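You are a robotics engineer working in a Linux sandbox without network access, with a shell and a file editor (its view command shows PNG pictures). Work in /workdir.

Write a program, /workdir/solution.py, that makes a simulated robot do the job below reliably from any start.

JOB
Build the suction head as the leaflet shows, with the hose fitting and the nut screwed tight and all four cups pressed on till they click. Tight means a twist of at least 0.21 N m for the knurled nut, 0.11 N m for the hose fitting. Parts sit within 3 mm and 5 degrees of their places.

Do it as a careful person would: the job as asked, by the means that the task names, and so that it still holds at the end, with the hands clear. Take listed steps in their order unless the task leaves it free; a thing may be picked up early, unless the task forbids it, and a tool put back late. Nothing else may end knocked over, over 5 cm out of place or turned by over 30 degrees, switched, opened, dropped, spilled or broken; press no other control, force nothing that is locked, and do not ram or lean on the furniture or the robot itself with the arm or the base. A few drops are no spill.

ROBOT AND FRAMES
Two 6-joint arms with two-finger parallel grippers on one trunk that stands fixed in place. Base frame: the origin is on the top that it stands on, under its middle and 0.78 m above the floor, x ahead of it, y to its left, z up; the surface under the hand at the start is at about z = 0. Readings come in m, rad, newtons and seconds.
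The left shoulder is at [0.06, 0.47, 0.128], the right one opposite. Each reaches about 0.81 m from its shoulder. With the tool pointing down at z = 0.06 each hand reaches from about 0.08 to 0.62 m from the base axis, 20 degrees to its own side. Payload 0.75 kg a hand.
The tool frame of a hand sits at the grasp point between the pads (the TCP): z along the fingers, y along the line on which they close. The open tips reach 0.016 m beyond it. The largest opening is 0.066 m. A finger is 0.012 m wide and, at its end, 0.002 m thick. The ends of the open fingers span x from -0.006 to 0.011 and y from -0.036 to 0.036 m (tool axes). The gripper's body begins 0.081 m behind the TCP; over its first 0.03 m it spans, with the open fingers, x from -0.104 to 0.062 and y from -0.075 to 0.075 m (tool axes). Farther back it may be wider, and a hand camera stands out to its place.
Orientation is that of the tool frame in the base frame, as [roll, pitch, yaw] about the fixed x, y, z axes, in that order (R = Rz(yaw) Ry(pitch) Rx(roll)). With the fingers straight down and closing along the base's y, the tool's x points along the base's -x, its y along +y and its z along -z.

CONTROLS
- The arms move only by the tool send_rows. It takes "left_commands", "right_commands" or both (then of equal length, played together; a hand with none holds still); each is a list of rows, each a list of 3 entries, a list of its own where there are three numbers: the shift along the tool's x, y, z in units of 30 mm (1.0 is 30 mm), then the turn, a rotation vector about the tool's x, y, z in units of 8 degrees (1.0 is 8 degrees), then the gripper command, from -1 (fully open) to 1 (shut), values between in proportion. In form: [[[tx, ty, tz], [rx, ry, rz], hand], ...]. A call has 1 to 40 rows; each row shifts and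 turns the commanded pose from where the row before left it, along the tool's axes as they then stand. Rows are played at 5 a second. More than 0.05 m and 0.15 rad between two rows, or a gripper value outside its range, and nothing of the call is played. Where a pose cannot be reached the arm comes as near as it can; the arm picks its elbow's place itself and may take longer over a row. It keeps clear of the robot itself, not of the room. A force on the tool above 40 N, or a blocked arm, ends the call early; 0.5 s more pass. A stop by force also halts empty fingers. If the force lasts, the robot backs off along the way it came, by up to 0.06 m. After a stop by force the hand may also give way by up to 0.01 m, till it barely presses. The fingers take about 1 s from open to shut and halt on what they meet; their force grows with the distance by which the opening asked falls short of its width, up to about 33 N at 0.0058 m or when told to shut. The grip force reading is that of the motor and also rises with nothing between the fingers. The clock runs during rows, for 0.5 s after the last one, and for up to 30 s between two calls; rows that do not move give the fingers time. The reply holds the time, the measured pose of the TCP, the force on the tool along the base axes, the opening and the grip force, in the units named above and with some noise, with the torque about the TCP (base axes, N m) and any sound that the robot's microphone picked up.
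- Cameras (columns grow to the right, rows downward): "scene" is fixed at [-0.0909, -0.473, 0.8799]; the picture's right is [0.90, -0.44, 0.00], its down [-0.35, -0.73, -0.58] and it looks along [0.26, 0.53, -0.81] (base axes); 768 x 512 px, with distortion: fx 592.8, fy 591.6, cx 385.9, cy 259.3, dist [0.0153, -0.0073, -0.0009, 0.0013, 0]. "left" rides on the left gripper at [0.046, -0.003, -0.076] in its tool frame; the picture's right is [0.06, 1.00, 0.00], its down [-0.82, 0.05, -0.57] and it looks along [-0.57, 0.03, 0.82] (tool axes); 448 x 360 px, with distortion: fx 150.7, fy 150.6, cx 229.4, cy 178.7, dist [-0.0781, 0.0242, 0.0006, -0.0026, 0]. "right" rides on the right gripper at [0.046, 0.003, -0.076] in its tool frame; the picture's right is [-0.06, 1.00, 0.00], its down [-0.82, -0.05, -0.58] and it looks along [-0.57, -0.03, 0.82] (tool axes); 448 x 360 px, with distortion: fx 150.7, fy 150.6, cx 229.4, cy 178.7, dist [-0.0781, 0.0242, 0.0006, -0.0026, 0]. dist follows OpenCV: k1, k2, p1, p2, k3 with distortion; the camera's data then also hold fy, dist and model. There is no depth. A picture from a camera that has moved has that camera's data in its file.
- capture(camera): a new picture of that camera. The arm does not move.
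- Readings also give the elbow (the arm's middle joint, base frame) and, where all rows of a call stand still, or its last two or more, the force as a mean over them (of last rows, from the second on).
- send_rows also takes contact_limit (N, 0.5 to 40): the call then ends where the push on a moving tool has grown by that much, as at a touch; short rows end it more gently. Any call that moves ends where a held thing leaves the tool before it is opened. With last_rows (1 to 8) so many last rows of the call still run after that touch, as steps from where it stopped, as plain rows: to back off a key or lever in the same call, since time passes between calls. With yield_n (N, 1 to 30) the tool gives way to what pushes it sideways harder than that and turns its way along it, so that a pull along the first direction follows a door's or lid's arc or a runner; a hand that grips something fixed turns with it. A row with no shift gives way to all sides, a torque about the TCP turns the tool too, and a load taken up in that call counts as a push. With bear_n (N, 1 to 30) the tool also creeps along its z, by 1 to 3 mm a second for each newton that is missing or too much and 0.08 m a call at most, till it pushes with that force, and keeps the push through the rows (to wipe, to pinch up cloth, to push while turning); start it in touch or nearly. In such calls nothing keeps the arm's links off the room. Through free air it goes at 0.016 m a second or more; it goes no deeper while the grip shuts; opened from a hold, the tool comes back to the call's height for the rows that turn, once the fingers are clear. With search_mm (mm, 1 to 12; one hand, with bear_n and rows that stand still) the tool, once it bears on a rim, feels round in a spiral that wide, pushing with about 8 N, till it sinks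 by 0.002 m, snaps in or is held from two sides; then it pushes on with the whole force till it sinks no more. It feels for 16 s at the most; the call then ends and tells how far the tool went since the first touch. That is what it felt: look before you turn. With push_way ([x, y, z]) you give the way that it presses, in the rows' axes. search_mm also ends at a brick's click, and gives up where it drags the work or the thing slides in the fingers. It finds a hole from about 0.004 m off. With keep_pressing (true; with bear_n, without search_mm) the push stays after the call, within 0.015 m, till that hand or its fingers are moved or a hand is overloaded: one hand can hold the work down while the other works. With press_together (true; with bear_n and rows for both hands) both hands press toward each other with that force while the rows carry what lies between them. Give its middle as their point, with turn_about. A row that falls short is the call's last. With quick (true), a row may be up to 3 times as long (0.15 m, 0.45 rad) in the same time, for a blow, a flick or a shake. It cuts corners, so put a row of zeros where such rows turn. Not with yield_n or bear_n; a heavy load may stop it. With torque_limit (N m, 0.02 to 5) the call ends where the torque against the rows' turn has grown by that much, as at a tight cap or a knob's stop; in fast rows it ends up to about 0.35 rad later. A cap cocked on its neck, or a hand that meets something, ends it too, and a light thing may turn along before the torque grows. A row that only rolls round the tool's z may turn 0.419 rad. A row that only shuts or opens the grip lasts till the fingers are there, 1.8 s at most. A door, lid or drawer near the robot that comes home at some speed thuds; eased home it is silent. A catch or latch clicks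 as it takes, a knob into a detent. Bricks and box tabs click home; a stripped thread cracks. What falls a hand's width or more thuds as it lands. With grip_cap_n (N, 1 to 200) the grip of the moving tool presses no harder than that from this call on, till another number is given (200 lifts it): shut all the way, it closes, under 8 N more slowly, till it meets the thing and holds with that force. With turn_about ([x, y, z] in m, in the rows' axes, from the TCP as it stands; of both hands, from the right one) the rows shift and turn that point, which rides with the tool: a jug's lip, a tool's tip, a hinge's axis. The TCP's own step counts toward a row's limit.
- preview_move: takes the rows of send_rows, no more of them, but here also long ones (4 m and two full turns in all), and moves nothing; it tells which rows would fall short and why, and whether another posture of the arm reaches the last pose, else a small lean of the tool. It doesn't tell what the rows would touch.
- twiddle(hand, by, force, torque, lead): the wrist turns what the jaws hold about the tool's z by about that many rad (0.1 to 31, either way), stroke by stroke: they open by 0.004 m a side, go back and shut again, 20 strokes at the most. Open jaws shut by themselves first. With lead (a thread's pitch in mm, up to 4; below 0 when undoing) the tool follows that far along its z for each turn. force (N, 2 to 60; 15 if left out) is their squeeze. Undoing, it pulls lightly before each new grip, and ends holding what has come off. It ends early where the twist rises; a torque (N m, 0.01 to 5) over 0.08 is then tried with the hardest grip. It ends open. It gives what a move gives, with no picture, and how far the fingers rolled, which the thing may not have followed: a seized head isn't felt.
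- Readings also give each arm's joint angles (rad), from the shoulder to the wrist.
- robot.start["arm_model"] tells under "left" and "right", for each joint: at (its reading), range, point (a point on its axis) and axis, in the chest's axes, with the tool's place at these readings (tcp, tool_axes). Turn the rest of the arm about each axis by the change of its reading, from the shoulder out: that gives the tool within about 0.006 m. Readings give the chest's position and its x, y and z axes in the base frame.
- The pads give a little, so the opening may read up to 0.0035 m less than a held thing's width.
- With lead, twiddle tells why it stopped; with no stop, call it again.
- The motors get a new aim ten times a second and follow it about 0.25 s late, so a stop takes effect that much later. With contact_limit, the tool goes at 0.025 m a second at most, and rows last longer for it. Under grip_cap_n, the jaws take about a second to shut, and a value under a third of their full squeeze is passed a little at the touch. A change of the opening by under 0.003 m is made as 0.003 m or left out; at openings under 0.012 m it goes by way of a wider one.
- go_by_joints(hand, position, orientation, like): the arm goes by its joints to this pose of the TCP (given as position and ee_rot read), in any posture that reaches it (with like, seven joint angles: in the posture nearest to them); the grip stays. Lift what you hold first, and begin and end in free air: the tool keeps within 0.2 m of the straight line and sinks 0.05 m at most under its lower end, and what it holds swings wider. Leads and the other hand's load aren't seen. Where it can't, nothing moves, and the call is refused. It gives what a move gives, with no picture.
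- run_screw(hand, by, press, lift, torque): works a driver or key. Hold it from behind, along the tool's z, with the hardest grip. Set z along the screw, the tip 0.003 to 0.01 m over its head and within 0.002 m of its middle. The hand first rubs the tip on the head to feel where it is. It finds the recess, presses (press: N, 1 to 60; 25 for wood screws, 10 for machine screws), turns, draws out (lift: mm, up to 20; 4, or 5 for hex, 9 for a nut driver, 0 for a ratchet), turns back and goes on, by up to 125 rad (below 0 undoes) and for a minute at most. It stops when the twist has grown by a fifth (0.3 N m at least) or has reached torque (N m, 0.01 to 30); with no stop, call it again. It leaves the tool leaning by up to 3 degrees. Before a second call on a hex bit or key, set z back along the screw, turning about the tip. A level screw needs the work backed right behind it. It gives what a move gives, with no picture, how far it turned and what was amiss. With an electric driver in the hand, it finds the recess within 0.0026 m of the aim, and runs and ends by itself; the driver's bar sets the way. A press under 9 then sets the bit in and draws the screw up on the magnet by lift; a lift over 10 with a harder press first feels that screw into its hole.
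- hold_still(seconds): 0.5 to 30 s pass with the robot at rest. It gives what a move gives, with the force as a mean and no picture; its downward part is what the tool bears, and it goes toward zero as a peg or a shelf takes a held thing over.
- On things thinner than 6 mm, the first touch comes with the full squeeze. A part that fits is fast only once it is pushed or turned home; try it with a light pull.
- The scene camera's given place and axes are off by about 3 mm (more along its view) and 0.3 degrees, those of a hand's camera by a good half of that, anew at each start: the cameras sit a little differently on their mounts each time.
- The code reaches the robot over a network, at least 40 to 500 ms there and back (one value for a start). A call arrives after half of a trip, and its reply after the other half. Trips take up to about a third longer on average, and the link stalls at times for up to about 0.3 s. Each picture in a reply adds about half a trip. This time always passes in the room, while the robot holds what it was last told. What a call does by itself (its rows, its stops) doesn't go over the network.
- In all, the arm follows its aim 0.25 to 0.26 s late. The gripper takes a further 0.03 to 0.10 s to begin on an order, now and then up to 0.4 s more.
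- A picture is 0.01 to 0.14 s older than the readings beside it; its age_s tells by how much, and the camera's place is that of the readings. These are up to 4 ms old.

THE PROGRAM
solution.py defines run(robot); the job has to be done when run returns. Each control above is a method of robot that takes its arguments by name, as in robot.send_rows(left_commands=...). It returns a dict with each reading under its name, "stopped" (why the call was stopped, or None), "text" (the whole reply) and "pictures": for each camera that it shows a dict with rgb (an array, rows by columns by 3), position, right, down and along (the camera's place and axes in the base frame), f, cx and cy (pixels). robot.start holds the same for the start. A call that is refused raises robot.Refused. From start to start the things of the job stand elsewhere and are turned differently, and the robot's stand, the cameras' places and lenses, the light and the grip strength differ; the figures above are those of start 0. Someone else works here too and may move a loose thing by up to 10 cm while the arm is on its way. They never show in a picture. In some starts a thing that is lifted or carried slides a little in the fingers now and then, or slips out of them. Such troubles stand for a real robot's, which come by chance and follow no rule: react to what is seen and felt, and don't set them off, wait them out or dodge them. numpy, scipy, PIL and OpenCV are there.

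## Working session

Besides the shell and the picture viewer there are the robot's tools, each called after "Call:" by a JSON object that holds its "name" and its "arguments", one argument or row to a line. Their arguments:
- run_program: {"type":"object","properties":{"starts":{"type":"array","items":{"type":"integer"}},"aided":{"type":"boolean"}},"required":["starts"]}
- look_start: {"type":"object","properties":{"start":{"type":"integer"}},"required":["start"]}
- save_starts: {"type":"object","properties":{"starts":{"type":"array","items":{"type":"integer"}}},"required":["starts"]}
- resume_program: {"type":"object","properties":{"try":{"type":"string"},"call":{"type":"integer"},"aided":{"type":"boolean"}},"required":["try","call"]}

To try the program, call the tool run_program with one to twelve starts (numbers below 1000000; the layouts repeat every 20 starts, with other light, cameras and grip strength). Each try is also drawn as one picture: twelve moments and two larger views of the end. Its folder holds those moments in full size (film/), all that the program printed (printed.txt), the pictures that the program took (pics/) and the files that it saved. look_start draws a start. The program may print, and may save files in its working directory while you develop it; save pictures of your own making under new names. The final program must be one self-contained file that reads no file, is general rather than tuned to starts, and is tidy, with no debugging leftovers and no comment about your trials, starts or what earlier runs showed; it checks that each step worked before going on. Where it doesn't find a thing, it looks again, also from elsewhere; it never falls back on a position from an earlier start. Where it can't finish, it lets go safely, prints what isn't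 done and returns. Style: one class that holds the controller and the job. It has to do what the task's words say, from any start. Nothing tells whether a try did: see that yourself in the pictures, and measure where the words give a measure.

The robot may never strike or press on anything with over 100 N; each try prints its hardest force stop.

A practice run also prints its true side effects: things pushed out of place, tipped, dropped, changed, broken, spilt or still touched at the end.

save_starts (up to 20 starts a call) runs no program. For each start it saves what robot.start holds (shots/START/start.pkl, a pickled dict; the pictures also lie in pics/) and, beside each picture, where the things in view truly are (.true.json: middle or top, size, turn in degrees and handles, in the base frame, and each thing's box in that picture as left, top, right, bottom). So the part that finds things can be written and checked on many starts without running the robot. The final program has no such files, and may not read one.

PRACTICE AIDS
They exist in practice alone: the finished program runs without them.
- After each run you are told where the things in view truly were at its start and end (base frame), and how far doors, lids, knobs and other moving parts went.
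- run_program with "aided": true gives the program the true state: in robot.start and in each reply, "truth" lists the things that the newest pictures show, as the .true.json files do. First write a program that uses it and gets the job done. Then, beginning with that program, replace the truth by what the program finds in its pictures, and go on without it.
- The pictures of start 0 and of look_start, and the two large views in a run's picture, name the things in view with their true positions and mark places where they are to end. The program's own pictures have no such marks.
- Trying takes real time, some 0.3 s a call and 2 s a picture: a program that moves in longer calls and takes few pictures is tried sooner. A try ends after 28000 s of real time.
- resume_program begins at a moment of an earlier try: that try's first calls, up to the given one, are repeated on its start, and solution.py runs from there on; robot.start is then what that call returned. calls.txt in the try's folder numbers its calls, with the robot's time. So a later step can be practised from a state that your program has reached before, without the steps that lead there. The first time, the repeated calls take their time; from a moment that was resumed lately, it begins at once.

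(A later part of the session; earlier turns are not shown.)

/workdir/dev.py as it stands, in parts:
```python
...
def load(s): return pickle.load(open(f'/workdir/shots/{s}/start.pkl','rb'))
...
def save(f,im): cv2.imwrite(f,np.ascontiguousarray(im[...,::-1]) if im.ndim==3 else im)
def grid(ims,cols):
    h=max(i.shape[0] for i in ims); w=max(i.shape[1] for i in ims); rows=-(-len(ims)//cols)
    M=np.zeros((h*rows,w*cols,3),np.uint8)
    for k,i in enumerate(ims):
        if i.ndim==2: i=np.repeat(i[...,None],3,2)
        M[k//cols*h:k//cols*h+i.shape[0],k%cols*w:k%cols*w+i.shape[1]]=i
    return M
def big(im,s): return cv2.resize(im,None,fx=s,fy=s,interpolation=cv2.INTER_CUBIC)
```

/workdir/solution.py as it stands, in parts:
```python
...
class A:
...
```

View /workdir/v/a.png

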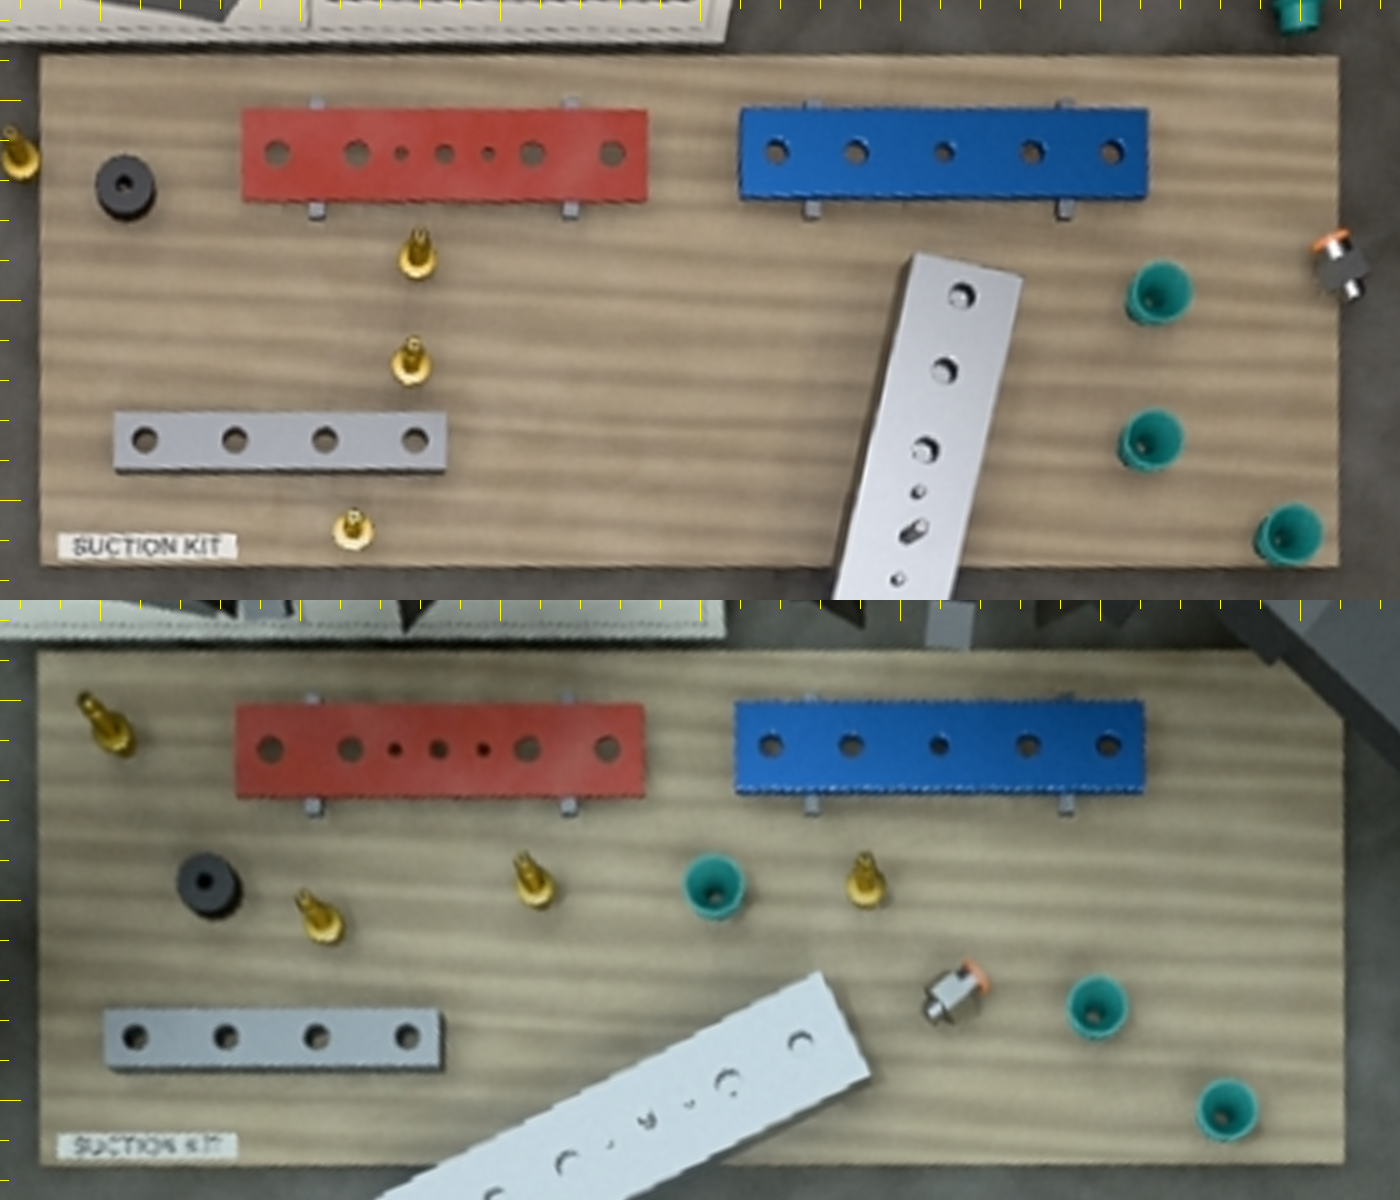

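```bash
cd /workdir; cat > ef.py <<'E'
from dev import *
def rot(v): return Rot.from_rotvec(v).as_matrix()
def Tm(R=np.eye(3),p=(0,0,0)):
    T=np.eye(4);T[:3,:3]=R;T[:3,3]=p;return T
def camT(p):
    R=np.array([p['right'],p['down'],p['along']]).T; u,_,vt=np.linalg.svd(R); return Tm(u@vt,p['position'])
def pc(p,c):
    z=np.maximum(c[...,2],1e-3); x=c[...,0]/z; y=c[...,1]/z; k1,k2,p1,p2,k3=p['dist']; r2=x*x+y*y
    g=1+r2*(k1+r2*(k2+r2*k3))
    return np.stack([p['f']*(x*g+2*p1*x*y+p2*(r2+2*x*x))+p['cx'],p['fy']*(y*g+p1*(r2+2*y*y)+2*p2*x*y)+p['cy']],-1)
def line(a,b,step=0.004):
    a=np.array(a,float);b=np.array(b,float);n=max(1,int(np.linalg.norm(b-a)/step));t=(np.arange(n)+.5)/n
    return np.c_[a+t[:,None]*(b-a),np.tile((b-a)/np.linalg.norm(b-a),(n,1))]
def box(x0,x1,y0,y1,z,step=0.004):
    c=[(x0,y0,z),(x1,y0,z),(x1,y1,z),(x0,y1,z)]
    return np.vstack([line(c[i],c[(i+1)%4],step) for i in range(4)])
def circ(x,y,z,r,n=12):
    a=np.arange(n)*2*np.pi/n
    return np.c_[x+r*np.cos(a),y+r*np.sin(a),np.full(n,z),-np.sin(a),np.cos(a),0*a]
def xf(T,E): return np.c_[E[:,:3]@T[:3,:3].T+T[:3,3],E[:,3:6]@T[:3,:3].T]
def feat(rgb):
    f=np.sqrt(rgb.astype(np.float32)/255+0.01)
    return f
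def normals(p,T,E):
    c=(E[:,:3]-T[:3,3])@T[:3,:3]; u=pc(p,c); t=pc(p,c+1e-4*E[:,3:6]@T[:3,:3])-u
    t/=np.linalg.norm(t,axis=1,keepdims=True)+1e-12
    return c,u,np.c_[-t[:,1],t[:,0]]
def inside(u,mask):
    h,w=mask.shape; i=np.round(u).astype(int); ok=(i[...,0]>=0)&(i[...,0]<w)&(i[...,1]>=0)&(i[...,1]<h)
    return ok&mask[np.clip(i[...,1],0,h-1),np.clip(i[...,0],0,w-1)]
def respmaps(F,blur):
    G=cv2.GaussianBlur(F,(0,0),0.8); gx=cv2.Sobel(G,-1,1,0)/8; gy=cv2.Sobel(G,-1,0,1)/8
    a=(gx*gx).sum(2);b=(gx*gy).sum(2);c=(gy*gy).sum(2); m=a+c
    out=[]
    for k in range(8):
        t=k*np.pi/8; e=a*np.cos(t)**2+2*b*np.cos(t)*np.sin(t)+c*np.sin(t)**2
        out.append((e/(m+1e-9))**4*m/(m+0.025**2))
    return [np.array([cv2.GaussianBlur(o,(0,0),s) for o in out]) for s in blur]
def coarse(p,T,E,mask,sr=0.04,sp=0.006,n=1500):
    F=feat(p['rgb']); M=respmaps(F,(4,2.5,1.5,1)); rng=np.random.default_rng(0)
    c,u,nn=normals(p,T,E); ok=inside(u,mask)&(c[:,2]>0.02); c=c[ok][::2]; k=(np.round(np.arctan2(nn[ok,1],nn[ok,0])/(np.pi/8)).astype(int)%8)[::2]
    s0=np.r_[[sr]*3,[sp]*3]; mu=np.zeros(6); C=np.diag(s0**2); h,w=mask.shape
    for m in (0,0,1,1,2,2,3):
        X=rng.multivariate_normal(mu,C,n); R=Rot.from_rotvec(X[:,:3]).as_matrix()
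        uu=pc(p,np.einsum('npi,nij->npj',c[None]-X[:,None,3:],R)); i=np.round(uu).astype(int)
        sc=(M[m][k[None],np.clip(i[...,1],0,h-1),np.clip(i[...,0],0,w-1)]*inside(uu,mask)).mean(1)-0.002*((X/s0)**2).sum(1)
        b=np.argsort(-sc)[:40]; mu=X[b[:10]].mean(0); C=np.cov(X[b].T)*1.2+np.diag((s0*.02)**2); n=600
    return T@Tm(rot(mu[:3]),mu[3:])
def search(F,u,n,L):
    s=np.arange(-L-1,L+1.01,0.5,dtype=np.float32); t=np.c_[n[:,1],-n[:,0]]
    pr=0
    for o in (-1,0,1):
        q=(u[:,None]+s[None,:,None]*n[:,None]+o*t[:,None]).astype(np.float32); pr=pr+cv2.remap(F,q[...,0],q[...,1],cv2.INTER_CUBIC,borderMode=cv2.BORDER_REPLICATE)/3
    g=np.linalg.norm(pr[:,2:]-pr[:,:-2],axis=2); s=s[1:-1]
    pk=(g[:,1:-1]>=g[:,:-2])&(g[:,1:-1]>g[:,2:]); sc=pk*g[:,1:-1]/(g[:,1:-1]+0.04)*np.exp(-.5*(s[1:-1]/L)**2)
    j=sc.argmax(1)+1; r=np.arange(len(u)); a,b,c=g[r,j-1],g[r,j],g[r,j+1]
    d=s[j]+0.25*(a-c)/np.minimum(a-2*b+c,-1e-9)
    return d,np.where(sc.max(1)>0,b,0)
def fine(p,T,E,mask,Ls=(4,3,2,2,1.5,1.5),img=None):
    F=p['rgb'].astype(np.float32)/255
    for L in Ls:
        c,u,n=normals(p,T,E); ok=inside(u,mask)&(c[:,2]>0.02); c,u,n=c[ok],u[ok],n[ok]
        d,g=search(F,u,n,L); w0=np.clip((g-0.012)/0.04,0,1); d=np.where(w0>0,d,0)
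        J=np.zeros((len(u),6))
        for k in range(6):
            x=np.zeros(6);x[k]=1e-5; J[:,k]=((pc(p,(c-x[3:])@rot(x[:3]))-u)*n).sum(1)/1e-5
        x=np.zeros(6)
        for it in range(5):
            r=d-J@x; w=w0/(1+(r/(L/4))**2)**2; H=J.T@(w[:,None]*J)
            x=np.linalg.solve(H+np.diag([1e2]*3+[1e4]*3),J.T@(w*d))
        T=T@Tm(rot(x[:3]),x[3:])
    return T,dict(ok=ok,u=u,n=n,r=r,w=w,H=H,w0=w0,J=J)
E
cat > k1.py <<'E'
from ef import *
import sys
st,log,sc=pickle.load(open('runs/005_start0/log.pkl','rb'))
Rz=lambda d:rot([0,0,np.radians(d)])
def model(bd,G,P,B,H=0.032):
    parts={}
    parts['board']=xf(Tm(p=bd),box(-.13,.13,-.33,.33,0.006,.008))
    parts['rack']=xf(Tm(p=bd+[-.07,.21,0]),np.vstack([box(-.014,.014,-.083,.083,.023)]))
    parts['rackh']=xf(Tm(p=bd+[-.07,.21,0]),np.vstack([circ(0,y,.023,.0065) for y in (-.0675,-.0225,.0225,.0675)]))
    parts['g']=xf(G,box(-.102,.102,-.023,.023,.017))
    parts['gh']=xf(G,np.vstack([circ(x,0,.017,.0065) for x in (-.084,-.044,.044,.084)]))
    parts['p']=xf(P,box(-.102,.102,-.022,.022,.022))
    parts['ph']=xf(P,np.vstack([circ(x,0,.022,.006) for x in (-.084,-.044,.044,.084)]))
    parts['b']=xf(B,box(-.123,.123,-.028,.028,.006+H))
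    parts['bh']=xf(B,np.vstack([circ(x-.015,0,.006+H,.0065) for x in (-.084,-.044,.044,.084,.122)]))
    return parts
parts=model(np.array([.288,.023,0]),Tm(Rz(-90),[.363,.148,0]),Tm(Rz(-90),[.3635,-.102,0]),Tm(Rz(-90),[.228,-.022,0]))
E=np.vstack(list(parts.values()))
masks={}
for h in ('left','right'):
    m=np.max([l[4]['rgb'].max(2) for l in log if l[0]==h],0); sd=np.std([l[4]['rgb'].mean(2) for l in log if l[0]==h],0)
    mk=(m>110)&(sd>14); mk[200:]&=cv2.erode((m[200:]>150).astype(np.uint8),np.ones((9,9)))>0; mk[170:,:110]=0; mk[170:,350:]=0
    masks[h]=cv2.erode(mk.astype(np.uint8),np.ones((7,7)),borderValue=0)>0
if __name__=='__main__':
  ims=[];out=[]
  for i,(h,cp,cR,r,p) in enumerate(log):
    T0=camT(p)
    try:
        T=coarse(p,T0,E,masks[h]); T,inf=fine(p,T,E,masks[h])
    except Exception as e: print(i,e); out.append(None); continue
    d=Rot.from_matrix(T[:3,:3]@T0[:3,:3].T).as_rotvec(); q=(inf['w']>.3).mean()
    Tt=Tm(Rot.from_euler('xyz',r[h+'_ee_rot']).as_matrix(),r[h+'_position']); Tt2=T@np.linalg.inv(T0)@Tt
    print(i,h,np.degrees(d).round(1),((Tt2-Tt)[:3,3]*1000).round(1),len(inf['w']),round(q,2),np.round(r[h+'_joint angles'],2)) if i%3==0 else 0
    out.append((T,inf))
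    im=big(p['rgb'],2).copy()
    for u,w in zip(inf['u'],inf['w']): cv2.circle(im,tuple(np.round(u*2+.5).astype(int)),1,(0,255,0) if w>.3 else (255,0,255),-1)
    ims.append(im[:480])
  pickle.dump(out,open('k1.pkl','wb'))
  save('v/a.png',grid(ims[:6],2))
E
time python3 k1.py
```

```text
0 left [-0.9 -0.8 -1.4] [-0.7 -6.5  2. ] 388 0.64 [ 1.16  0.63  0.    1.04 -0.06  1.46 -0.3 ]
3 left [-1.3 -0.6 -1.6] [-1.2 -4.6 -0. ] 577 0.6 [ 1.27  0.49  0.    1.36 -0.02  1.54  0.42]
6 left [-1.3 -0.5 -1.8] [-1.1 -2.7  2.1] 467 0.72 [ 1.32 -0.19  0.    1.98 -0.13  1.46  0.98]
9 left [-1.2 -0.5 -1.6] [-3.7 -3.9  2.3] 529 0.73 [ 1.29  0.77  0.    0.71 -0.12  1.82  1.82]
12 left [-1.1 -1.2 -1.5] [-0.6 -2.   2.1] 459 0.73 [ 1.18 -0.42  0.    2.33  0.11  1.04  0.89]
15 left [-1.7 -2.2 -1.4] [-0.5  3.8 -1.9] 263 0.65 [ 0.7  -0.18  0.    2.3   0.43  1.14  1.18]
18 left [-1.3 -0.4 -1.7] [-1.3 -2.9  2.5] 733 0.59 [ 1.46 -0.04  0.    1.92 -0.12  1.29  0.44]
21 left [-1.2 -0.9 -1.3] [-0.4 -3.8  1.2] 450 0.71 [1.06 0.61 0.   1.08 0.09 1.57 0.55]
24 left [-1.1 -0.7 -1.8] [-2.6 -3.   1.6] 270 0.75 [ 1.27 -0.16  0.    2.22 -0.03  1.1   1.9 ]
27 left [-1.4 -0.6 -1.4] [ 0.9 -2.4  0.5] 542 0.68 [ 1.11 -0.15  0.    2.01  0.16  1.56  0.61]
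30 left [-1.2 -0.7 -1.7] [-1.9 -3.6  2.2] 476 0.68 [ 1.13  0.56  0.    1.14 -0.05  1.53  1.43]
33 left [-1.1 -1.2 -1.6] [-0.3 -3.3  1.8] 511 0.65 [1.03 0.08 0.   1.85 0.03 1.14 0.29]
36 left [-1.1 -0.8 -1.7] [ 0.4 -1.3  2.2] 620 0.61 [ 1.12 -0.12  0.    1.91 -0.1   1.36  0.29]
39 left [-1.4 -1.5 -1.1] [-2.  -1.   1.3] 296 0.73 [ 1.09 -0.19  0.    2.17  0.45  1.11  1.84]
42 left [-1.1 -0.6 -1.7] [-0.7 -4.4  2.8] 622 0.64 [ 1.28  0.25  0.    1.44 -0.14  1.48  0.36]
45 left [-0.8 -1.  -1.3] [ 0.3 -0.9  3.8] 407 0.66 [ 0.97 -1.01  0.    2.25 -0.03  1.85  1.34]
48 right [-0.3 -1.1 -1.3] [1.5 1.  0.3] 314 0.77 [0.85 0.12 0.   1.77 0.03 1.21 0.95]
51 right [-0.5 -0.9 -1.4] [ 1.6  0.3 -0.8] 260 0.75 [ 0.94 -0.    0.    1.9   0.28  1.43  1.15]
54 right [ 0.1 -0.8 -1.3] [0.9 2.8 0.7] 586 0.72 [ 1.01  0.14  0.    1.64 -0.    1.31 -0.22]
57 right [-0.2 -0.9 -1.4] [ 1.1  0.3 -0.3] 309 0.7 [0.98 0.16 0.   1.91 0.21 1.1  0.96]
60 right [-0.2 -0.9 -1.3] [1.9 1.  0.5] 279 0.76 [ 0.97  0.33  0.    1.56 -0.    1.09  1.28]
63 right [ 0.3 -0.9 -1.3] [1.8 2.4 0.6] 377 0.71 [ 1.12  0.51  0.    1.22 -0.11  1.23  0.83]
66 right [-0.1 -0.7 -1.2] [ 2.1  0.3 -0. ] 135 0.88 [ 0.75  0.    0.    2.03 -0.04  1.06  0.94]
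69 right [-0.7 -0.3 -1.3] [ 1.5 -0.9 -0.7] 140 0.79 [ 0.51 -0.06  0.    2.04  0.25  1.35  1.07]
72 right [-0.2 -0.9 -1.4] [1.7 1.6 1.2] 430 0.66 [ 1.02  0.19  0.    1.64 -0.02  1.21  1.08]
75 right [-0.2 -1.  -1.5] [2.2 1.2 0. ] 379 0.69 [1.03 0.54 0.   1.24 0.13 1.52 1.1 ]
78 right [ 0.2 -1.1 -1.2] [2.  2.  0.4] 320 0.66 [ 1.12  0.52  0.    1.27 -0.12  1.35  0.8 ]
81 right [-0.7 -1.  -1.3] [1.4 1.9 0.7] 376 0.65 [0.93 0.06 0.   1.82 0.13 1.34 0.65]
84 right [-0.1 -0.6 -1.3] [-0.1  1.5  0.5] 751 0.68 [ 0.62 -0.09  0.    2.11  0.07  1.08 -0.8 ]
87 right [ 0.2 -0.9 -1.2] [1.3 3.1 0.5] 573 0.72 [ 1.2   0.36  0.    1.42 -0.07  1.42  0.11]
90 right [-0.2 -0.9 -1.4] [2.2 2.1 1. ] 539 0.73 [ 1.12  0.43  0.    1.22 -0.05  1.46  1.54]
real	0m18.956s
user	0m17.870s
sys	0m1.334s
```

View /workdir/v/a.png

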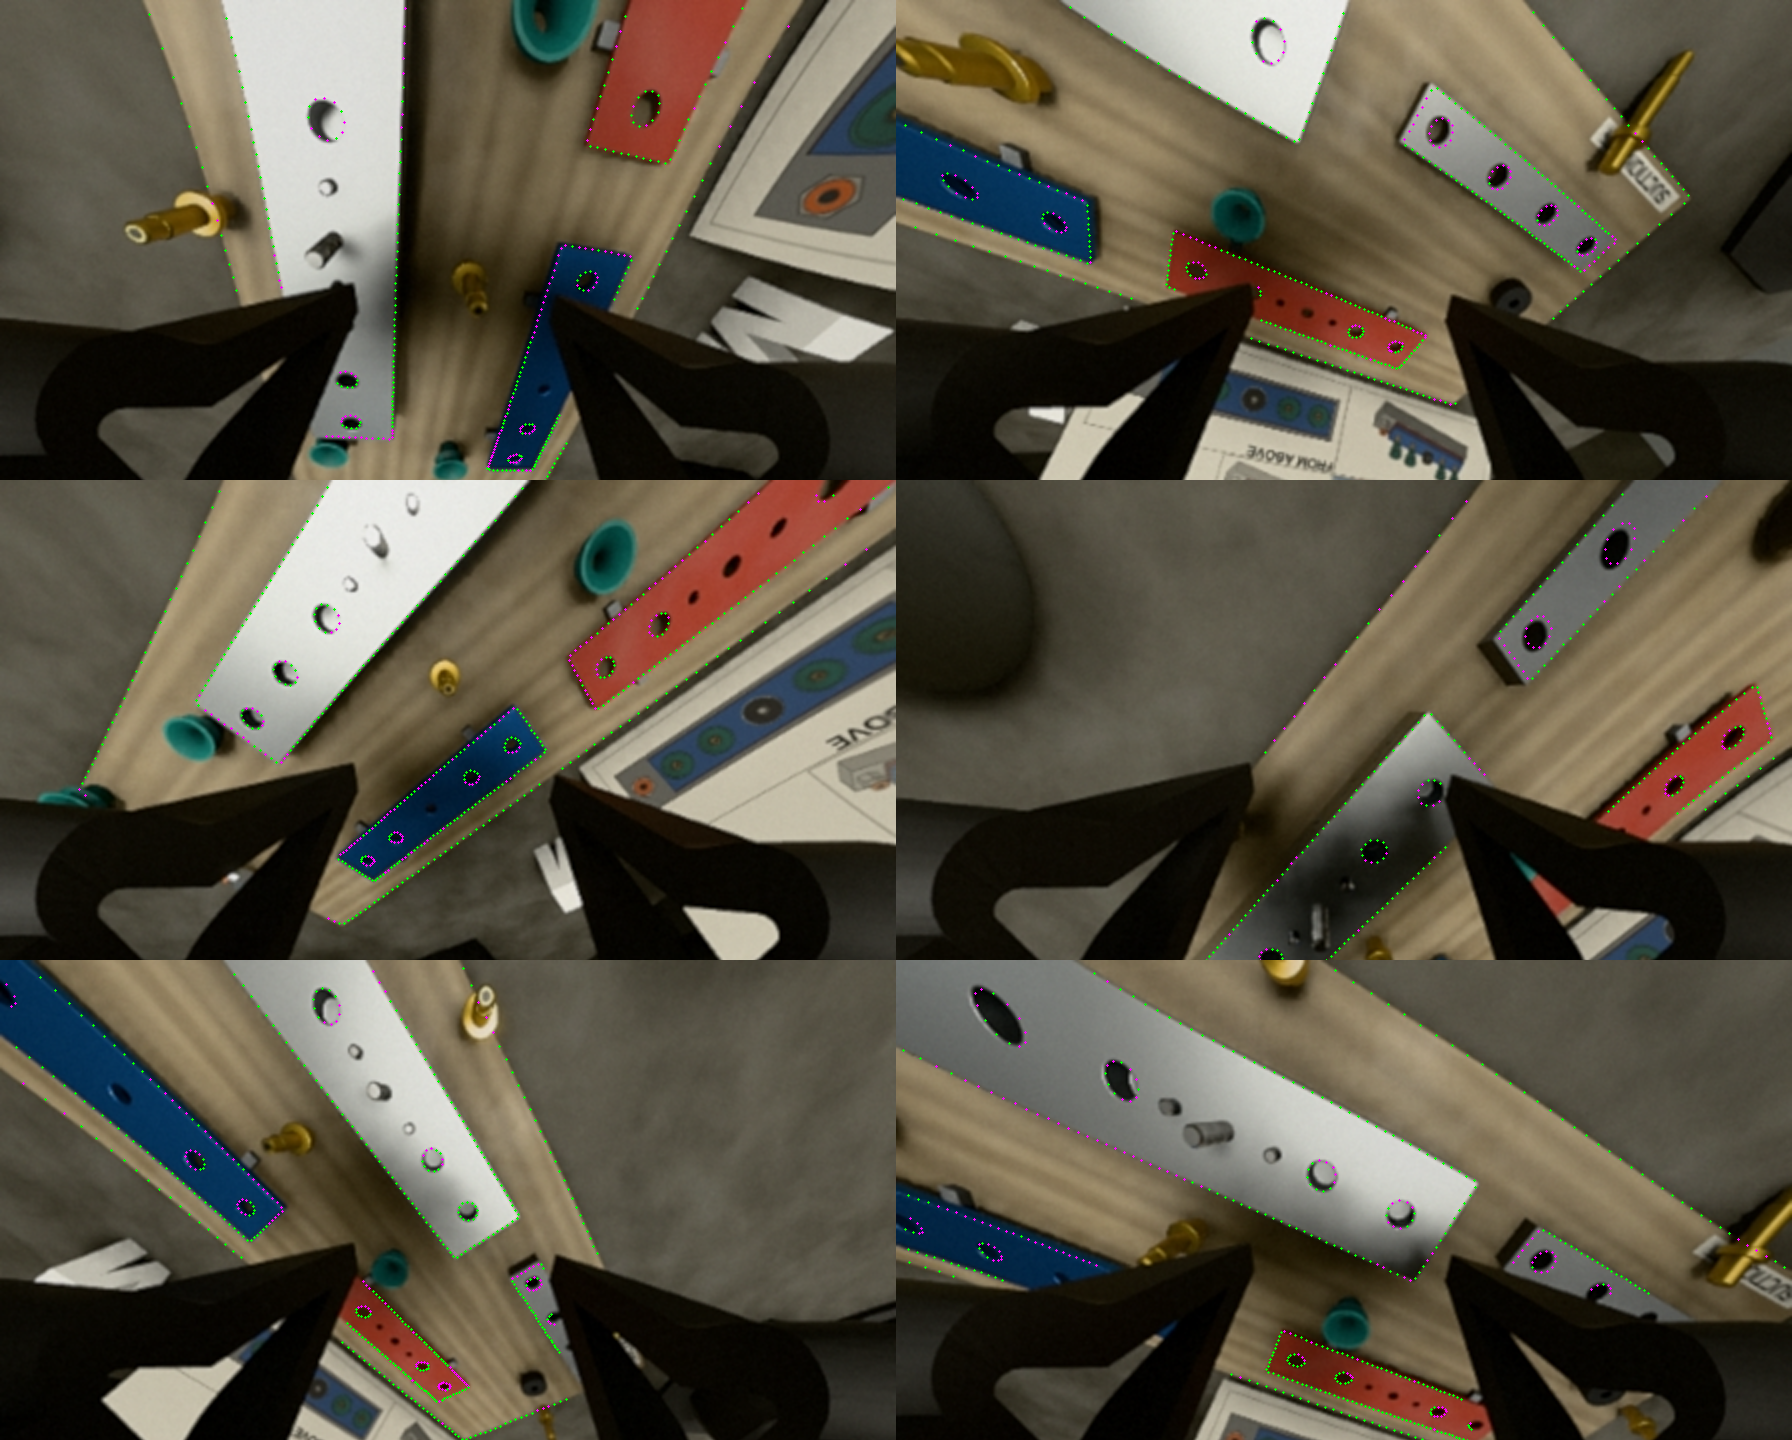

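```bash
cd /workdir; cat > k2.py <<'E'
from k1 import *
out=pickle.load(open('k1.pkl','rb'))
names='rx ry rz rw rl rhz rhr rp gx gy ga gw gl ghr px py pa pw pl pz phr bx by ba bz bw bl bo bport bhr b1 b2 bdw bdl'.split()
x0=dict(rx=-.07,ry=.21,rz=.021,rw=.014,rl=.083,rhz=0,rhr=.0065,rp=.045,gx=.363,gy=.148,ga=0,gw=.023,gl=.102,ghr=.0065,px=.3635,py=-.102,pa=0,pw=.022,pl=.102,pz=.022,phr=.006,bx=.228,by=-.022,ba=0,bz=.038,bw=.028,bl=.123,bo=.015,bport=.122,bhr=.0065,b1=.044,b2=.084,bdw=.13,bdl=.33)
def bx(x0,x1,y0,y1,z,nx,ny):
    c=[(x0,y0,z),(x1,y0,z),(x1,y1,z),(x0,y1,z)]; o=[]
    for i in range(4):
        a=np.array(c[i]);b=np.array(c[(i+1)%4]);n=(nx,ny)[i%2];t=(np.arange(n)+.5)/n
        o.append(np.c_[a+t[:,None]*(b-a),np.tile((b-a)/np.linalg.norm(b-a),(n,1))])
    return np.vstack(o)
def mod(v):
    class d: pass
    for k,a in zip(names,v): setattr(d,k,a)
    bd=np.array([.288,.023,0]); G=Tm(Rz(-90+d.ga*100),[d.gx,d.gy,0]);P=Tm(Rz(-90+d.pa*100),[d.px,d.py,0]);B=Tm(Rz(-90+d.ba*100),[d.bx,d.by,0]); K=Tm(p=bd+[d.rx,d.ry,0])
    hs=(-d.b2,-d.b1,d.b1,d.b2)
    return np.vstack([xf(Tm(p=bd),bx(-d.bdw,d.bdw,-d.bdl,d.bdl,.006,30,80)),xf(K,bx(-d.rw,d.rw,-d.rl,d.rl,d.rz,7,40)),
      xf(K,np.vstack([circ(0,y*d.rp,d.rz,d.rhr) for y in (-1.5,-.5,.5,1.5)])),xf(G,bx(-d.gl,d.gl,-d.gw,d.gw,.017,50,11)),xf(G,np.vstack([circ(x,0,.017,d.ghr) for x in hs])),
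      xf(P,bx(-d.pl,d.pl,-d.pw,d.pw,d.pz,50,11)),xf(P,np.vstack([circ(x,0,d.pz,d.phr) for x in hs])),xf(B,bx(-d.bl,d.bl,-d.bw,d.bw,d.bz,60,14)),xf(B,np.vstack([circ(x-d.bo,0,d.bz,d.bhr) for x in hs+(d.bport,)]))])
v=np.array([x0[k] for k in names]); v0=v.copy(); Ts=[o[0] for o in out]
for it in range(6):
    E=mod(v); dE=[(mod(v+1e-5*np.eye(len(v))[k])-E)[:,:3]/1e-5 for k in range(len(v))]
    H=np.eye(len(v))*1e5; b=np.zeros(len(v)); infs=[]
    for i,(h,cp,cR,r,p) in enumerate(log):
        T,f=fine(p,Ts[i],E,masks[h],(2.5,1.5)); Ts[i]=T; infs.append(f)
        c=(E[f['ok'],:3]-T[:3,3])@T[:3,:3]; u=pc(p,c)
        Jg=np.stack([((pc(p,c+1e-5*d[f['ok']]@T[:3,:3])-u)*f['n']).sum(1)/1e-5 for d in dE],1)
        W=f['w'][:,None]; J=f['J']; S=np.linalg.solve(J.T@(W*J)+np.diag([1e2]*3+[1e4]*3),J.T@(W*Jg)); Jr=Jg-J@S
        H+=Jr.T@(W*Jr); b+=Jr.T@(f['w']*f['r'])
    v=v+np.linalg.solve(H,b)
    print(np.mean([(f['w']>.3).mean() for f in infs]),np.median(np.abs(np.concatenate([f['r'] for f in infs]))))
print({k:round(float(a)*1000,2) for k,a in zip(names,v)})
pickle.dump([(T,f['H']) for T,f in zip(Ts,infs)],open('k2.pkl','wb'))
E
time python3 k2.py
cat > kin.py <<'E'
from ef import *
class Kin:
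    def __init__(s,m):
        i=[0,1,3,4,5,6]; s.i=i; s.at=np.array(m['at'])[i]; s.pt=np.array(m['point'])[i]+[0,0,.128]; s.ax=np.array(m['axis'])[i]; s.ax/=np.linalg.norm(s.ax,axis=1)[:,None]
        u,_,vt=np.linalg.svd(np.array(m['tool_axes']).T); s.T0=Tm(u@vt,np.array(m['tcp'])+[0,0,.128])
    def fk(s,q,full=False):
        T=np.eye(4); A=[];P=[]
        for k in range(6):
            A.append(T[:3,:3]@s.ax[k]); P.append(T[:3,:3]@s.pt[k]+T[:3,3])
            R=rot(s.ax[k]*(q[k]-s.at[k])); T=T@Tm(R,s.pt[k]-R@s.pt[k])
        T=T@s.T0
        if full: A=np.array(A);P=np.array(P); return T,np.c_[A,np.cross(A,T[:3,3]-P)].T,A,P
        return T
    def ik(s,T,q):
        q=np.array(q,float)
        for _ in range(20):
            F,J,_,_=s.fk(q,True); q+=np.linalg.solve(J.T@J+1e-8*np.eye(6),J.T@err(T,F))
        return q
def err(T,F): return np.r_[Rot.from_matrix(T[:3,:3]@F[:3,:3].T).as_rotvec(),T[:3,3]-F[:3,3]]
def pose(r,h): return Tm(Rot.from_euler('xyz',r[h+'_ee_rot']).as_matrix(),r[h+'_position'])
E
python3 - <<'E'
from kin import *
np.set_printoptions(precision=2,suppress=True,linewidth=170)
st,log,sc=pickle.load(open('runs/005_start0/log.pkl','rb'))
for h in ('left','right'):
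    K=Kin(st['arm_model'][h]); es=[];cs=[];dq=[]
    for hh,cp,cR,r,p in log:
        if hh!=h: continue
        q=np.array(r[h+'_joint angles'])[K.i]; es.append(err(pose(r,h),K.fk(q))*1000); X=np.linalg.inv(pose(r,h))@camT(p); cs.append(np.r_[X[:3,3]*1000,Rot.from_matrix(X[:3,:3]).as_rotvec()*1000])
        dq.append((K.ik(Tm(cR,cp),q)-q)*1000)
    print(h,'fk',np.mean(es,0),np.std(es,0)); print('cam',np.mean(cs,0),np.std(cs,0)); print('cmd-q',np.mean(dq,0),np.std(dq,0)); print(np.array(dq)[:10])
    F=K.fk(np.zeros(6),True); print(F[0]*1000,F[2],F[3]*1000)
E
```

```text
0.6897558875889661 0.17779666615012313
0.7743471711050397 0.13987945757453088
0.8079540691429794 0.12604188468124675
0.8268553787528019 0.11902479140317515
0.8325477534153276 0.11658356714169363
0.8338807690416677 0.11559632993650715
{'rx': -70.59, 'ry': 209.96, 'rz': 23.46, 'rw': 14.16, 'rl': 84.14, 'rhz': 0.0, 'rhr': 6.14, 'rp': 45.5, 'gx': 364.02, 'gy': 149.49, 'ga': -0.09, 'gw': 23.12, 'gl': 103.14, 'ghr': 6.03, 'px': 363.78, 'py': -103.38, 'pa': 0.13, 'pw': 22.36, 'pl': 103.1, 'pz': 21.57, 'phr': 5.37, 'bx': 227.48, 'by': -22.4, 'ba': 0.07, 'bz': 38.33, 'bw': 28.07, 'bl': 124.32, 'bo': 15.3, 'bport': 123.49, 'bhr': 6.38, 'b1': 44.52, 'b2': 85.0, 'bdw': 131.03, 'bdl': 333.5}
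left fk [-0.33 -0.13 -0.02  0.09 -0.02  0.05] [1.15 0.92 0.93 0.29 0.24 0.27]
cam [  46.51   -2.15  -76.22 -489.11 -461.9  1460.02] [0.49 0.21 0.21 0.75 0.91 0.7 ]
cmd-q [ 538.87  262.95 -329.23   90.17  351.8   830.22] [4491.62 3276.86 6558.47  478.41 3610.61 7534.23]
[[    1.21    11.51   -18.97    -1.02    -1.24    -4.12]
 [   -5.9     -9.66    -0.34     2.38     1.65    -3.73]
 [   19.29 -6681.86 13426.7     50.58 -6745.65  -322.43]
 [  -57.69   100.99  -217.53   -64.41   102.47  -439.73]
 [  -72.27   233.61  -435.71    13.11   210.31  -444.26]
 [  -73.35   204.04  -354.3     45.21   183.34  -464.21]
 [ -294.5    169.27  -227.21   -20.29    -6.4   -683.62]
 [  -95.41   243.02  -395.65   113.     268.51  -464.1 ]
 [ -316.4     94.6   -151.21    43.49    74.1   -716.31]
 [   -8.32   331.02  -662.     -34.25   298.93  -442.32]]
[[1000.      0.88   -0.85  119.57]
 [  -0.88 1000.     -0.03  470.05]
 [   0.85    0.03 1000.    927.75]
 [   0.      0.      0.   1000.  ]] [[ 0.  0. -1.]
 [ 0.  1.  0.]
 [ 0.  1.  0.]
 [-0. -0. -1.]
 [ 0.  1.  0.]
 [ 0.  0. -1.]] [[ 60.   470.    80.  ]
 [ 60.   470.   128.  ]
 [119.57 469.94 428.02]
 [119.6  470.03 627.99]
 [119.56 470.04 728.01]
 [119.56 470.03 832.73]]
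right fk [ 0.13 -0.17 -0.02 -0.01 -0.05  0.05] [1.13 1.   0.9  0.32 0.2  0.32]
cam [  47.03    2.31  -75.86 -467.96 -498.19 1574.81] [0.31 0.42 0.23 0.7  0.94 0.65]
cmd-q [  371.09   734.91 -1171.8  10544.03   -61.98 14085.45] [ 2288.4   4193.2   6336.42 70543.18  1619.86 94813.8 ]
[[    -1.41      3.35      2.93      9.36     -4.14     -3.55]
 [    -5.8       7.03      1.45      8.14     -4.76    -12.25]
 [    -1.68      1.26     -6.36      6.6      -5.8      -0.76]
 [    16.95    -36.24     75.73      9.92    -25.19    -37.67]
 [    -8.44     52.18    -70.62      7.27     34.36    -61.32]
 [     3.19     59.33    -96.1       3.79     62.19    -26.52]
 [    20.61     62.29   -116.81      8.2      59.89    -37.26]
 [ 15721.13  28859.82 -43668.2  483762.01 -10913.38 650115.64]
 [    21.21    107.98   -234.14     36.24    188.4     -72.59]
 [     7.46     59.86   -177.87     58.98    181.35   -119.54]]
[[1000.     -0.74   -0.77  119.47]
 [   0.74 1000.      0.06 -469.93]
 [   0.77   -0.06 1000.    927.69]
 [   0.      0.      0.   1000.  ]] [[ 0.  0.  1.]
 [ 0.  1.  0.]
 [ 0.  1. -0.]
 [-0.  0.  1.]
 [ 0.  1.  0.]
 [ 0.  0.  1.]] [[  60.   -470.     80.  ]
 [  60.   -470.    128.  ]
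 [ 119.57 -470.04  428.  ]
 [ 119.57 -470.02  628.  ]
 [ 119.52 -469.99  727.96]
 [ 119.53 -470.02  832.68]]
real	0m3.986s
user	0m4.004s
sys	0m0.160s
```

```bash
cd /workdir; python3 - <<'E'
from kin import *
np.set_printoptions(precision=1,suppress=True,linewidth=170)
st,log,sc=pickle.load(open('runs/005_start0/log.pkl','rb'))
k0=set(log[0][3])
for i,(h,cp,cR,r,p) in enumerate(log[:12]+log[46:54]):
    print(i,err(Tm(cR,cp),pose(r,h))*1000,r['clock'],cp*1000,{k:r[k] for k in set(r)-k0},r['stopped'])
E
grep -v "^$" runs/005_start0/printed.txt | head; head -8 runs/005_start0/calls.txt
```

```text
0 [-4.7 -3.2 -4.7  1.1 -3.7 -0.7] 3.4 [282.8 -11.  103.7] {} None
1 [-8.1 -2.   3.2  1.3  1.3  3.6] 7.5 [278.9 140.7 148.9] {} None
2 [  12.9   38.5 -385.9    7.2  -57.9    3.1] 10.2 [311.5 -88.9 165.7] {'left hand out of reach, approached as far as the arm can': 'row 10 (row 10: the arm is stretched; short by 0.003 m and 0.017 rad)'} None
3 [  -5.    44.  -378.3   46.5  -18.1   13.5] 12.7 [239.   39.5 102.5] {} None
4 [  -9.1   34.  -372.5   51.3  -36.6   18.6] 16.6 [280.   26.6 189.7] {} None
5 [   4.7   40.2 -385.1   46.8  -38.2    7.9] 18.7 [289.5  28.3 112.2] {} None
6 [  15.9   39.9 -386.1  110.   -17.6   12.2] 21.2 [263.2 193.5 184.1] {} None
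7 [   5.    39.  -380.    45.4  -39.3    8.4] 24.4 [277.3  11.5 135.2] {} None
8 [  18.5   41.7 -388.    95.6    1.9   14.4] 27.7 [210.9 174.8 170.8] {} None
9 [  12.3   41.7 -379.2   16.5  -27.9    6.4] 30.8 [243.7 -50.4 140.5] {} None
10 [  -3.3   40.7 -384.    21.2  -30.1   16.5] 32.7 [252.6 -34.5 108.2] {} None
11 [  17.1   45.3 -390.2  112.1    0.6   14.6] 35.6 [225.9 210.9 132.9] {} None
12 [ 1.1  9.9 -0.3 -1.2  0.9 -1.9] 122.6 [ 218.1 -172.2  173.9] {"right joints allow a turn about the tool's z of": [1.396, -4.712]} None
13 [ 6.9  8.   3.6  1.1  0.4 -2.8] 124.7 [ 327.4 -261.4  145.3] {"right joints allow a turn about the tool's z of": [2.443, -3.665]} None
14 [10.9 -1.2 -1.5  1.3  2.6  0.8] 126.7 [ 312.3 -171.5  126.5] {"right joints allow a turn about the tool's z of": [2.094, -4.014]} None
15 [-6.1 21.6 54.2 -5.9 14.9  4.5] 129.1 [250.9  35.7 142.9] {'right hand out of reach, approached as far as the arm can': 'row 8 (row 8: the arm is stretched; short by 0.015 m and 0.052 rad)', "right joints allow a turn about the tool's z of": [2.269, -3.665]} None
16 [-7.5 18.5 49.6  8.8 11.5  6.6] 132.3 [ 215.9 -248.1  161.6] {"right joints allow a turn about the tool's z of": [1.745, -4.189]} None
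17 [-7.1 20.2 43.7  7.3 13.6  7.4] 134.1 [ 205.2 -174.8  151.2] {"right joints allow a turn about the tool's z of": [1.745, -4.189]} None
18 [-0.2 11.2 55.9 -0.7 20.6  4.1] 136.8 [329.6 -55.7 115.4] {"right joints allow a turn about the tool's z of": [2.618, -3.316]} None
19 [-46.8  75.9  89.5 -14.6  30.   12.8] 138.6 [276.5  18.  165.4] {'right hand out of reach, approached as far as the arm can': 'row 4 (row 4: joint 5 at its end (1 is at the shoulder); short by 0.019 m and 0.087 rad)', "right joints allow a turn about the tool's z of": [2.618, -3.316]} None
1 3.4 s send_rows
2 3.5 s capture
3 7.5 s send_rows
4 7.6 s capture
5 10.2 s send_rows
6 10.3 s capture
7 12.7 s send_rows
8 12.8 s capture
```

```bash
cd /workdir; sed -i 's/H=np.eye(len(v))\*1e5; b=np.zeros(len(v)); infs=\[\]/H=np.eye(len(v))*1e5; H[-1,-1]=H[-2,-2]=1e15; b=np.zeros(len(v)); infs=[]/' k2.py; python3 k2.py | tail -2
cat > k3.py <<'E'
from kin import *
np.set_printoptions(precision=2,suppress=True,linewidth=170)
st,log,sc=pickle.load(open('runs/005_start0/log.pkl','rb')); out=pickle.load(open('k2.pkl','rb'))
MASS=[(1,.79,(0.02,0.2)),(2,.32,(0.0596,0.40)),(3,.41,(0.0596,.55)),(4,.115,(0.0596,.645)),(5,.65,(0.05,.74))]
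def grav(K,q):
    T=np.eye(4);Ts=[]
    for k in range(6):
        R=rot(K.ax[k]*(q[k]-K.at[k])); T=T@Tm(R,K.pt[k]-R@K.pt[k]); Ts.append(T)
    return Ts
for h in ('left','right'):
    K=Kin(st['arm_model'][h]); X=np.linalg.inv(pose(st,h))@camT(st['pictures'][h]); rows=[]; qp=None
    Z=grav(K,np.zeros(6)); sh=K.pt[1]
    for (hh,cp,cR,r,p),(T,H) in zip(log,out):
        if hh!=h: continue
        T0=camT(p); q=K.ik(T0@np.linalg.inv(X),np.array(r[h+'_joint angles'])[K.i]); F,J,A,P=K.fk(q,True); Ts=grav(K,q)
        tau=np.zeros(6)
        for j,m,(a,b) in MASS:
            c=(Ts[j]@np.linalg.inv(Z[j])@np.r_[sh+[a,0,b],1])[:3]
            for k in range(j+1): tau[k]+=A[k]@np.cross(c-P[k],[0,0,-9.81*m])
        R=T0[:3,:3]; Jc=np.r_[R.T@A.T,R.T@np.cross(A,T0[:3,3]-P).T]
        D=np.linalg.inv(T0)@T; e=np.r_[Rot.from_matrix(D[:3,:3]).as_rotvec(),D[:3,3]]
        d=np.sign(q-qp) if qp is not None else np.zeros(6); qp=q
        C=np.linalg.inv(H)*0.3**2+np.diag([3e-4]*3+[1e-4]*3)**2
        rows.append((Jc,e,np.linalg.cholesky(np.linalg.inv(C)).T,tau,d,q,R,F))
    def fit(name,feat,show=True):
        A=np.array([feat(*r) for r in rows]); e=np.array([r[1] for r in rows]); L=np.array([r[2] for r in rows]); w=np.ones(len(rows))
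        for it in range(8):
            AA=(w[:,None,None]*(L@A)).reshape(-1,A.shape[2]); bb=(w[:,None]*(L@e[...,None])[...,0]).ravel()
            x=np.linalg.solve(AA.T@AA+np.eye(A.shape[2])/0.03**2,AA.T@bb); res=e-A@x; n=np.linalg.norm((L@res[...,None])[...,0],axis=1); w=1/np.sqrt(1+(n/np.median(n)/1.5)**4)
        tc=np.array([np.r_[r[6]@z[:3],r[6]@z[3:]+np.cross(r[6]@z[:3],r[7][:3,3]-(r[7]@X)[:3,3])] for r,z in zip(rows,res)])
        print(h,name,'chi',np.median(n).round(2),'mad',np.median(np.abs(tc),0)*1480); 
        if show: print('    ',x*1000)
        return tc
    fit('none',lambda J,e,L,t,d,q,R,F:np.zeros((6,1)),0)
    fit('off',lambda J,e,L,t,d,q,R,F:J)
    fit('off+cam',lambda J,e,L,t,d,q,R,F:np.c_[J,np.eye(6)])
    fit('off+cam+grav',lambda J,e,L,t,d,q,R,F:np.c_[J,np.eye(6),(J*t)[:,1:5]])
    fit('off+cam+grav+dir',lambda J,e,L,t,d,q,R,F:np.c_[J,np.eye(6),(J*t)[:,1:5],J*d])
    fit('off+cam+grav+sg',lambda J,e,L,t,d,q,R,F:np.c_[J,np.eye(6),(J*t)[:,1:5],(J*np.tanh(t/.03))[:,3:6]])
    tc=fit('off+cam+grav+sg+dir',lambda J,e,L,t,d,q,R,F:np.c_[J,np.eye(6),(J*t)[:,1:5],(J*np.tanh(t/.03))[:,3:6],J*d])
    tc=fit('off+cam+grav+gain',lambda J,e,L,t,d,q,R,F:np.c_[J,np.eye(6),(J*t)[:,1:5],J*q])
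    print(np.mean([r[3] for r in rows],0),np.std([r[3] for r in rows],0))
E
python3 k3.py
```

```text
0.8289883682394942 0.11753319245476174
{'rx': -70.22, 'ry': 207.94, 'rz': 23.31, 'rw': 14.02, 'rl': 83.2, 'rhz': 0.0, 'rhr': 6.08, 'rp': 44.99, 'gx': 363.13, 'gy': 148.42, 'ga': 0.1, 'gw': 22.96, 'gl': 102.12, 'ghr': 5.97, 'px': 362.79, 'py': -102.0, 'pa': 0.13, 'pw': 22.19, 'pl': 102.09, 'pz': 21.71, 'phr': 5.32, 'bx': 227.75, 'by': -21.78, 'ba': 0.08, 'bz': 38.04, 'bw': 27.8, 'bl': 123.09, 'bo': 15.14, 'bport': 122.27, 'bhr': 6.32, 'b1': 44.08, 'b2': 84.16, 'bdw': 130.0, 'bdl': 330.0}
left none chi 90.05 mad [28.27 25.79 39.77  1.8   4.69  2.56]
left off chi 11.17 mad [1.04 1.45 1.09 1.22 0.91 0.79]
     [ 10.37  -8.84   7.19  -8.33 -22.8  -15.99]
left off+cam chi 6.52 mad [1.52 1.99 0.94 0.51 0.53 0.35]
     [ 11.78  -4.06   4.22  -6.93 -24.23  -7.43  -0.74  -4.3    5.93   2.22   0.79  -0.94]
left off+cam+grav chi 5.94 mad [1.6  1.8  0.94 0.39 0.5  0.34]
     [ 11.95  -7.71  12.28  -7.03 -24.72  -7.37  -0.28  -3.8    6.22   2.06   0.85  -0.74   0.42  -2.02  -2.27   1.91]
left off+cam+grav+dir chi 5.77 mad [1.5  1.84 1.04 0.44 0.48 0.3 ]
     [ 12.07  -8.05  12.27  -7.13 -24.28  -7.32  -0.21  -3.81   6.15   2.08   0.8   -0.6    0.47  -2.12  -2.74   2.69   0.21  -0.11   0.03  -0.1    0.1   -0.3 ]
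left off+cam+grav+sg chi 5.94 mad [1.59 1.81 0.89 0.39 0.5  0.33]
     [ 11.92  -7.61  12.18  -6.98 -24.84  -7.38  -0.3   -3.81   6.23   2.06   0.87  -0.79   0.42  -1.96  -2.5    2.65  -0.    -0.13  -0.62]
left off+cam+grav+sg+dir chi 5.84 mad [1.56 1.83 1.02 0.43 0.48 0.31]
     [ 12.04  -7.95  12.21  -7.07 -24.4   -7.33  -0.22  -3.81   6.17   2.08   0.82  -0.65   0.46  -2.08  -2.19   3.58  -0.12  -0.14  -0.48   0.21  -0.11   0.03  -0.1    0.11
  -0.29]
left off+cam+grav+gain chi 5.85 mad [1.62 1.9  1.12 0.37 0.46 0.26]
     [ 10.1  -13.67  14.34  -7.43 -25.28  -6.83  -0.17  -3.55   5.74   2.     0.77  -0.45   1.62  -3.12   5.36   3.8    1.69  -5.42   0.75   5.87   1.09  -0.89]
[ 0.    5.15  3.44 -0.    0.01  0.  ] [0.   2.01 0.16 0.13 0.11 0.01]
right none chi 69.97 mad [ 6.33 27.1  35.2   1.54  2.57  0.55]
right off chi 11.17 mad [2.64 3.25 1.81 1.08 1.01 0.33]
     [  5.51   0.25  -0.03 -13.9   -9.42  32.42]
right off+cam chi 7.92 mad [1.74 2.86 0.99 0.86 0.62 0.25]
     [  3.9   -1.06   6.84 -10.25 -13.51  15.01  -4.13 -11.03  10.49   2.01   1.34  -0.75]
right off+cam+grav chi 7.12 mad [1.45 3.09 0.82 0.77 0.41 0.24]
     [  3.97   0.66  17.49 -10.16 -14.81  15.05  -4.34 -11.07  10.51   1.86   1.51  -1.37  -0.05  -3.08  -9.8   -1.14]
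right off+cam+grav+dir chi 6.95 mad [1.41 2.82 1.07 0.75 0.45 0.25]
     [  4.27   0.71  15.17 -10.15 -15.19  15.17  -4.35 -11.21  10.56   1.78   1.59  -1.5    0.    -2.38 -10.96  -3.02  -0.49  -0.1    0.15  -0.16  -0.28   0.16]
right off+cam+grav+sg chi 7.15 mad [1.44 3.09 0.82 0.76 0.41 0.24]
     [  3.95   0.7   17.51 -10.14 -14.83  15.04  -4.35 -11.07  10.5    1.86   1.51  -1.38  -0.05  -3.08  -9.79  -0.19  -0.01  -0.15  -0.19]
right off+cam+grav+sg+dir chi 6.95 mad [1.39 2.87 1.05 0.74 0.46 0.25]
     [  4.26   0.7   15.19 -10.15 -15.18  15.16  -4.34 -11.21  10.56   1.78   1.59  -1.5    0.    -2.39 -10.45  -2.33  -0.07  -0.1   -0.    -0.49  -0.11   0.14  -0.16  -0.28
   0.16]
right off+cam+grav+gain chi 6.15 mad [1.3  3.03 1.11 0.56 0.57 0.28]
     [  7.99  -3.17   4.31  -9.95 -19.17  15.29  -4.07 -11.25  10.69   1.71   1.56  -1.53   0.77  -1.49 -20.21  -1.19  -3.71  -0.24   4.24  -8.86   3.3   -0.07]
[0.   5.57 3.42 0.02 0.01 0.  ] [0.   1.74 0.18 0.11 0.12 0.01]
```

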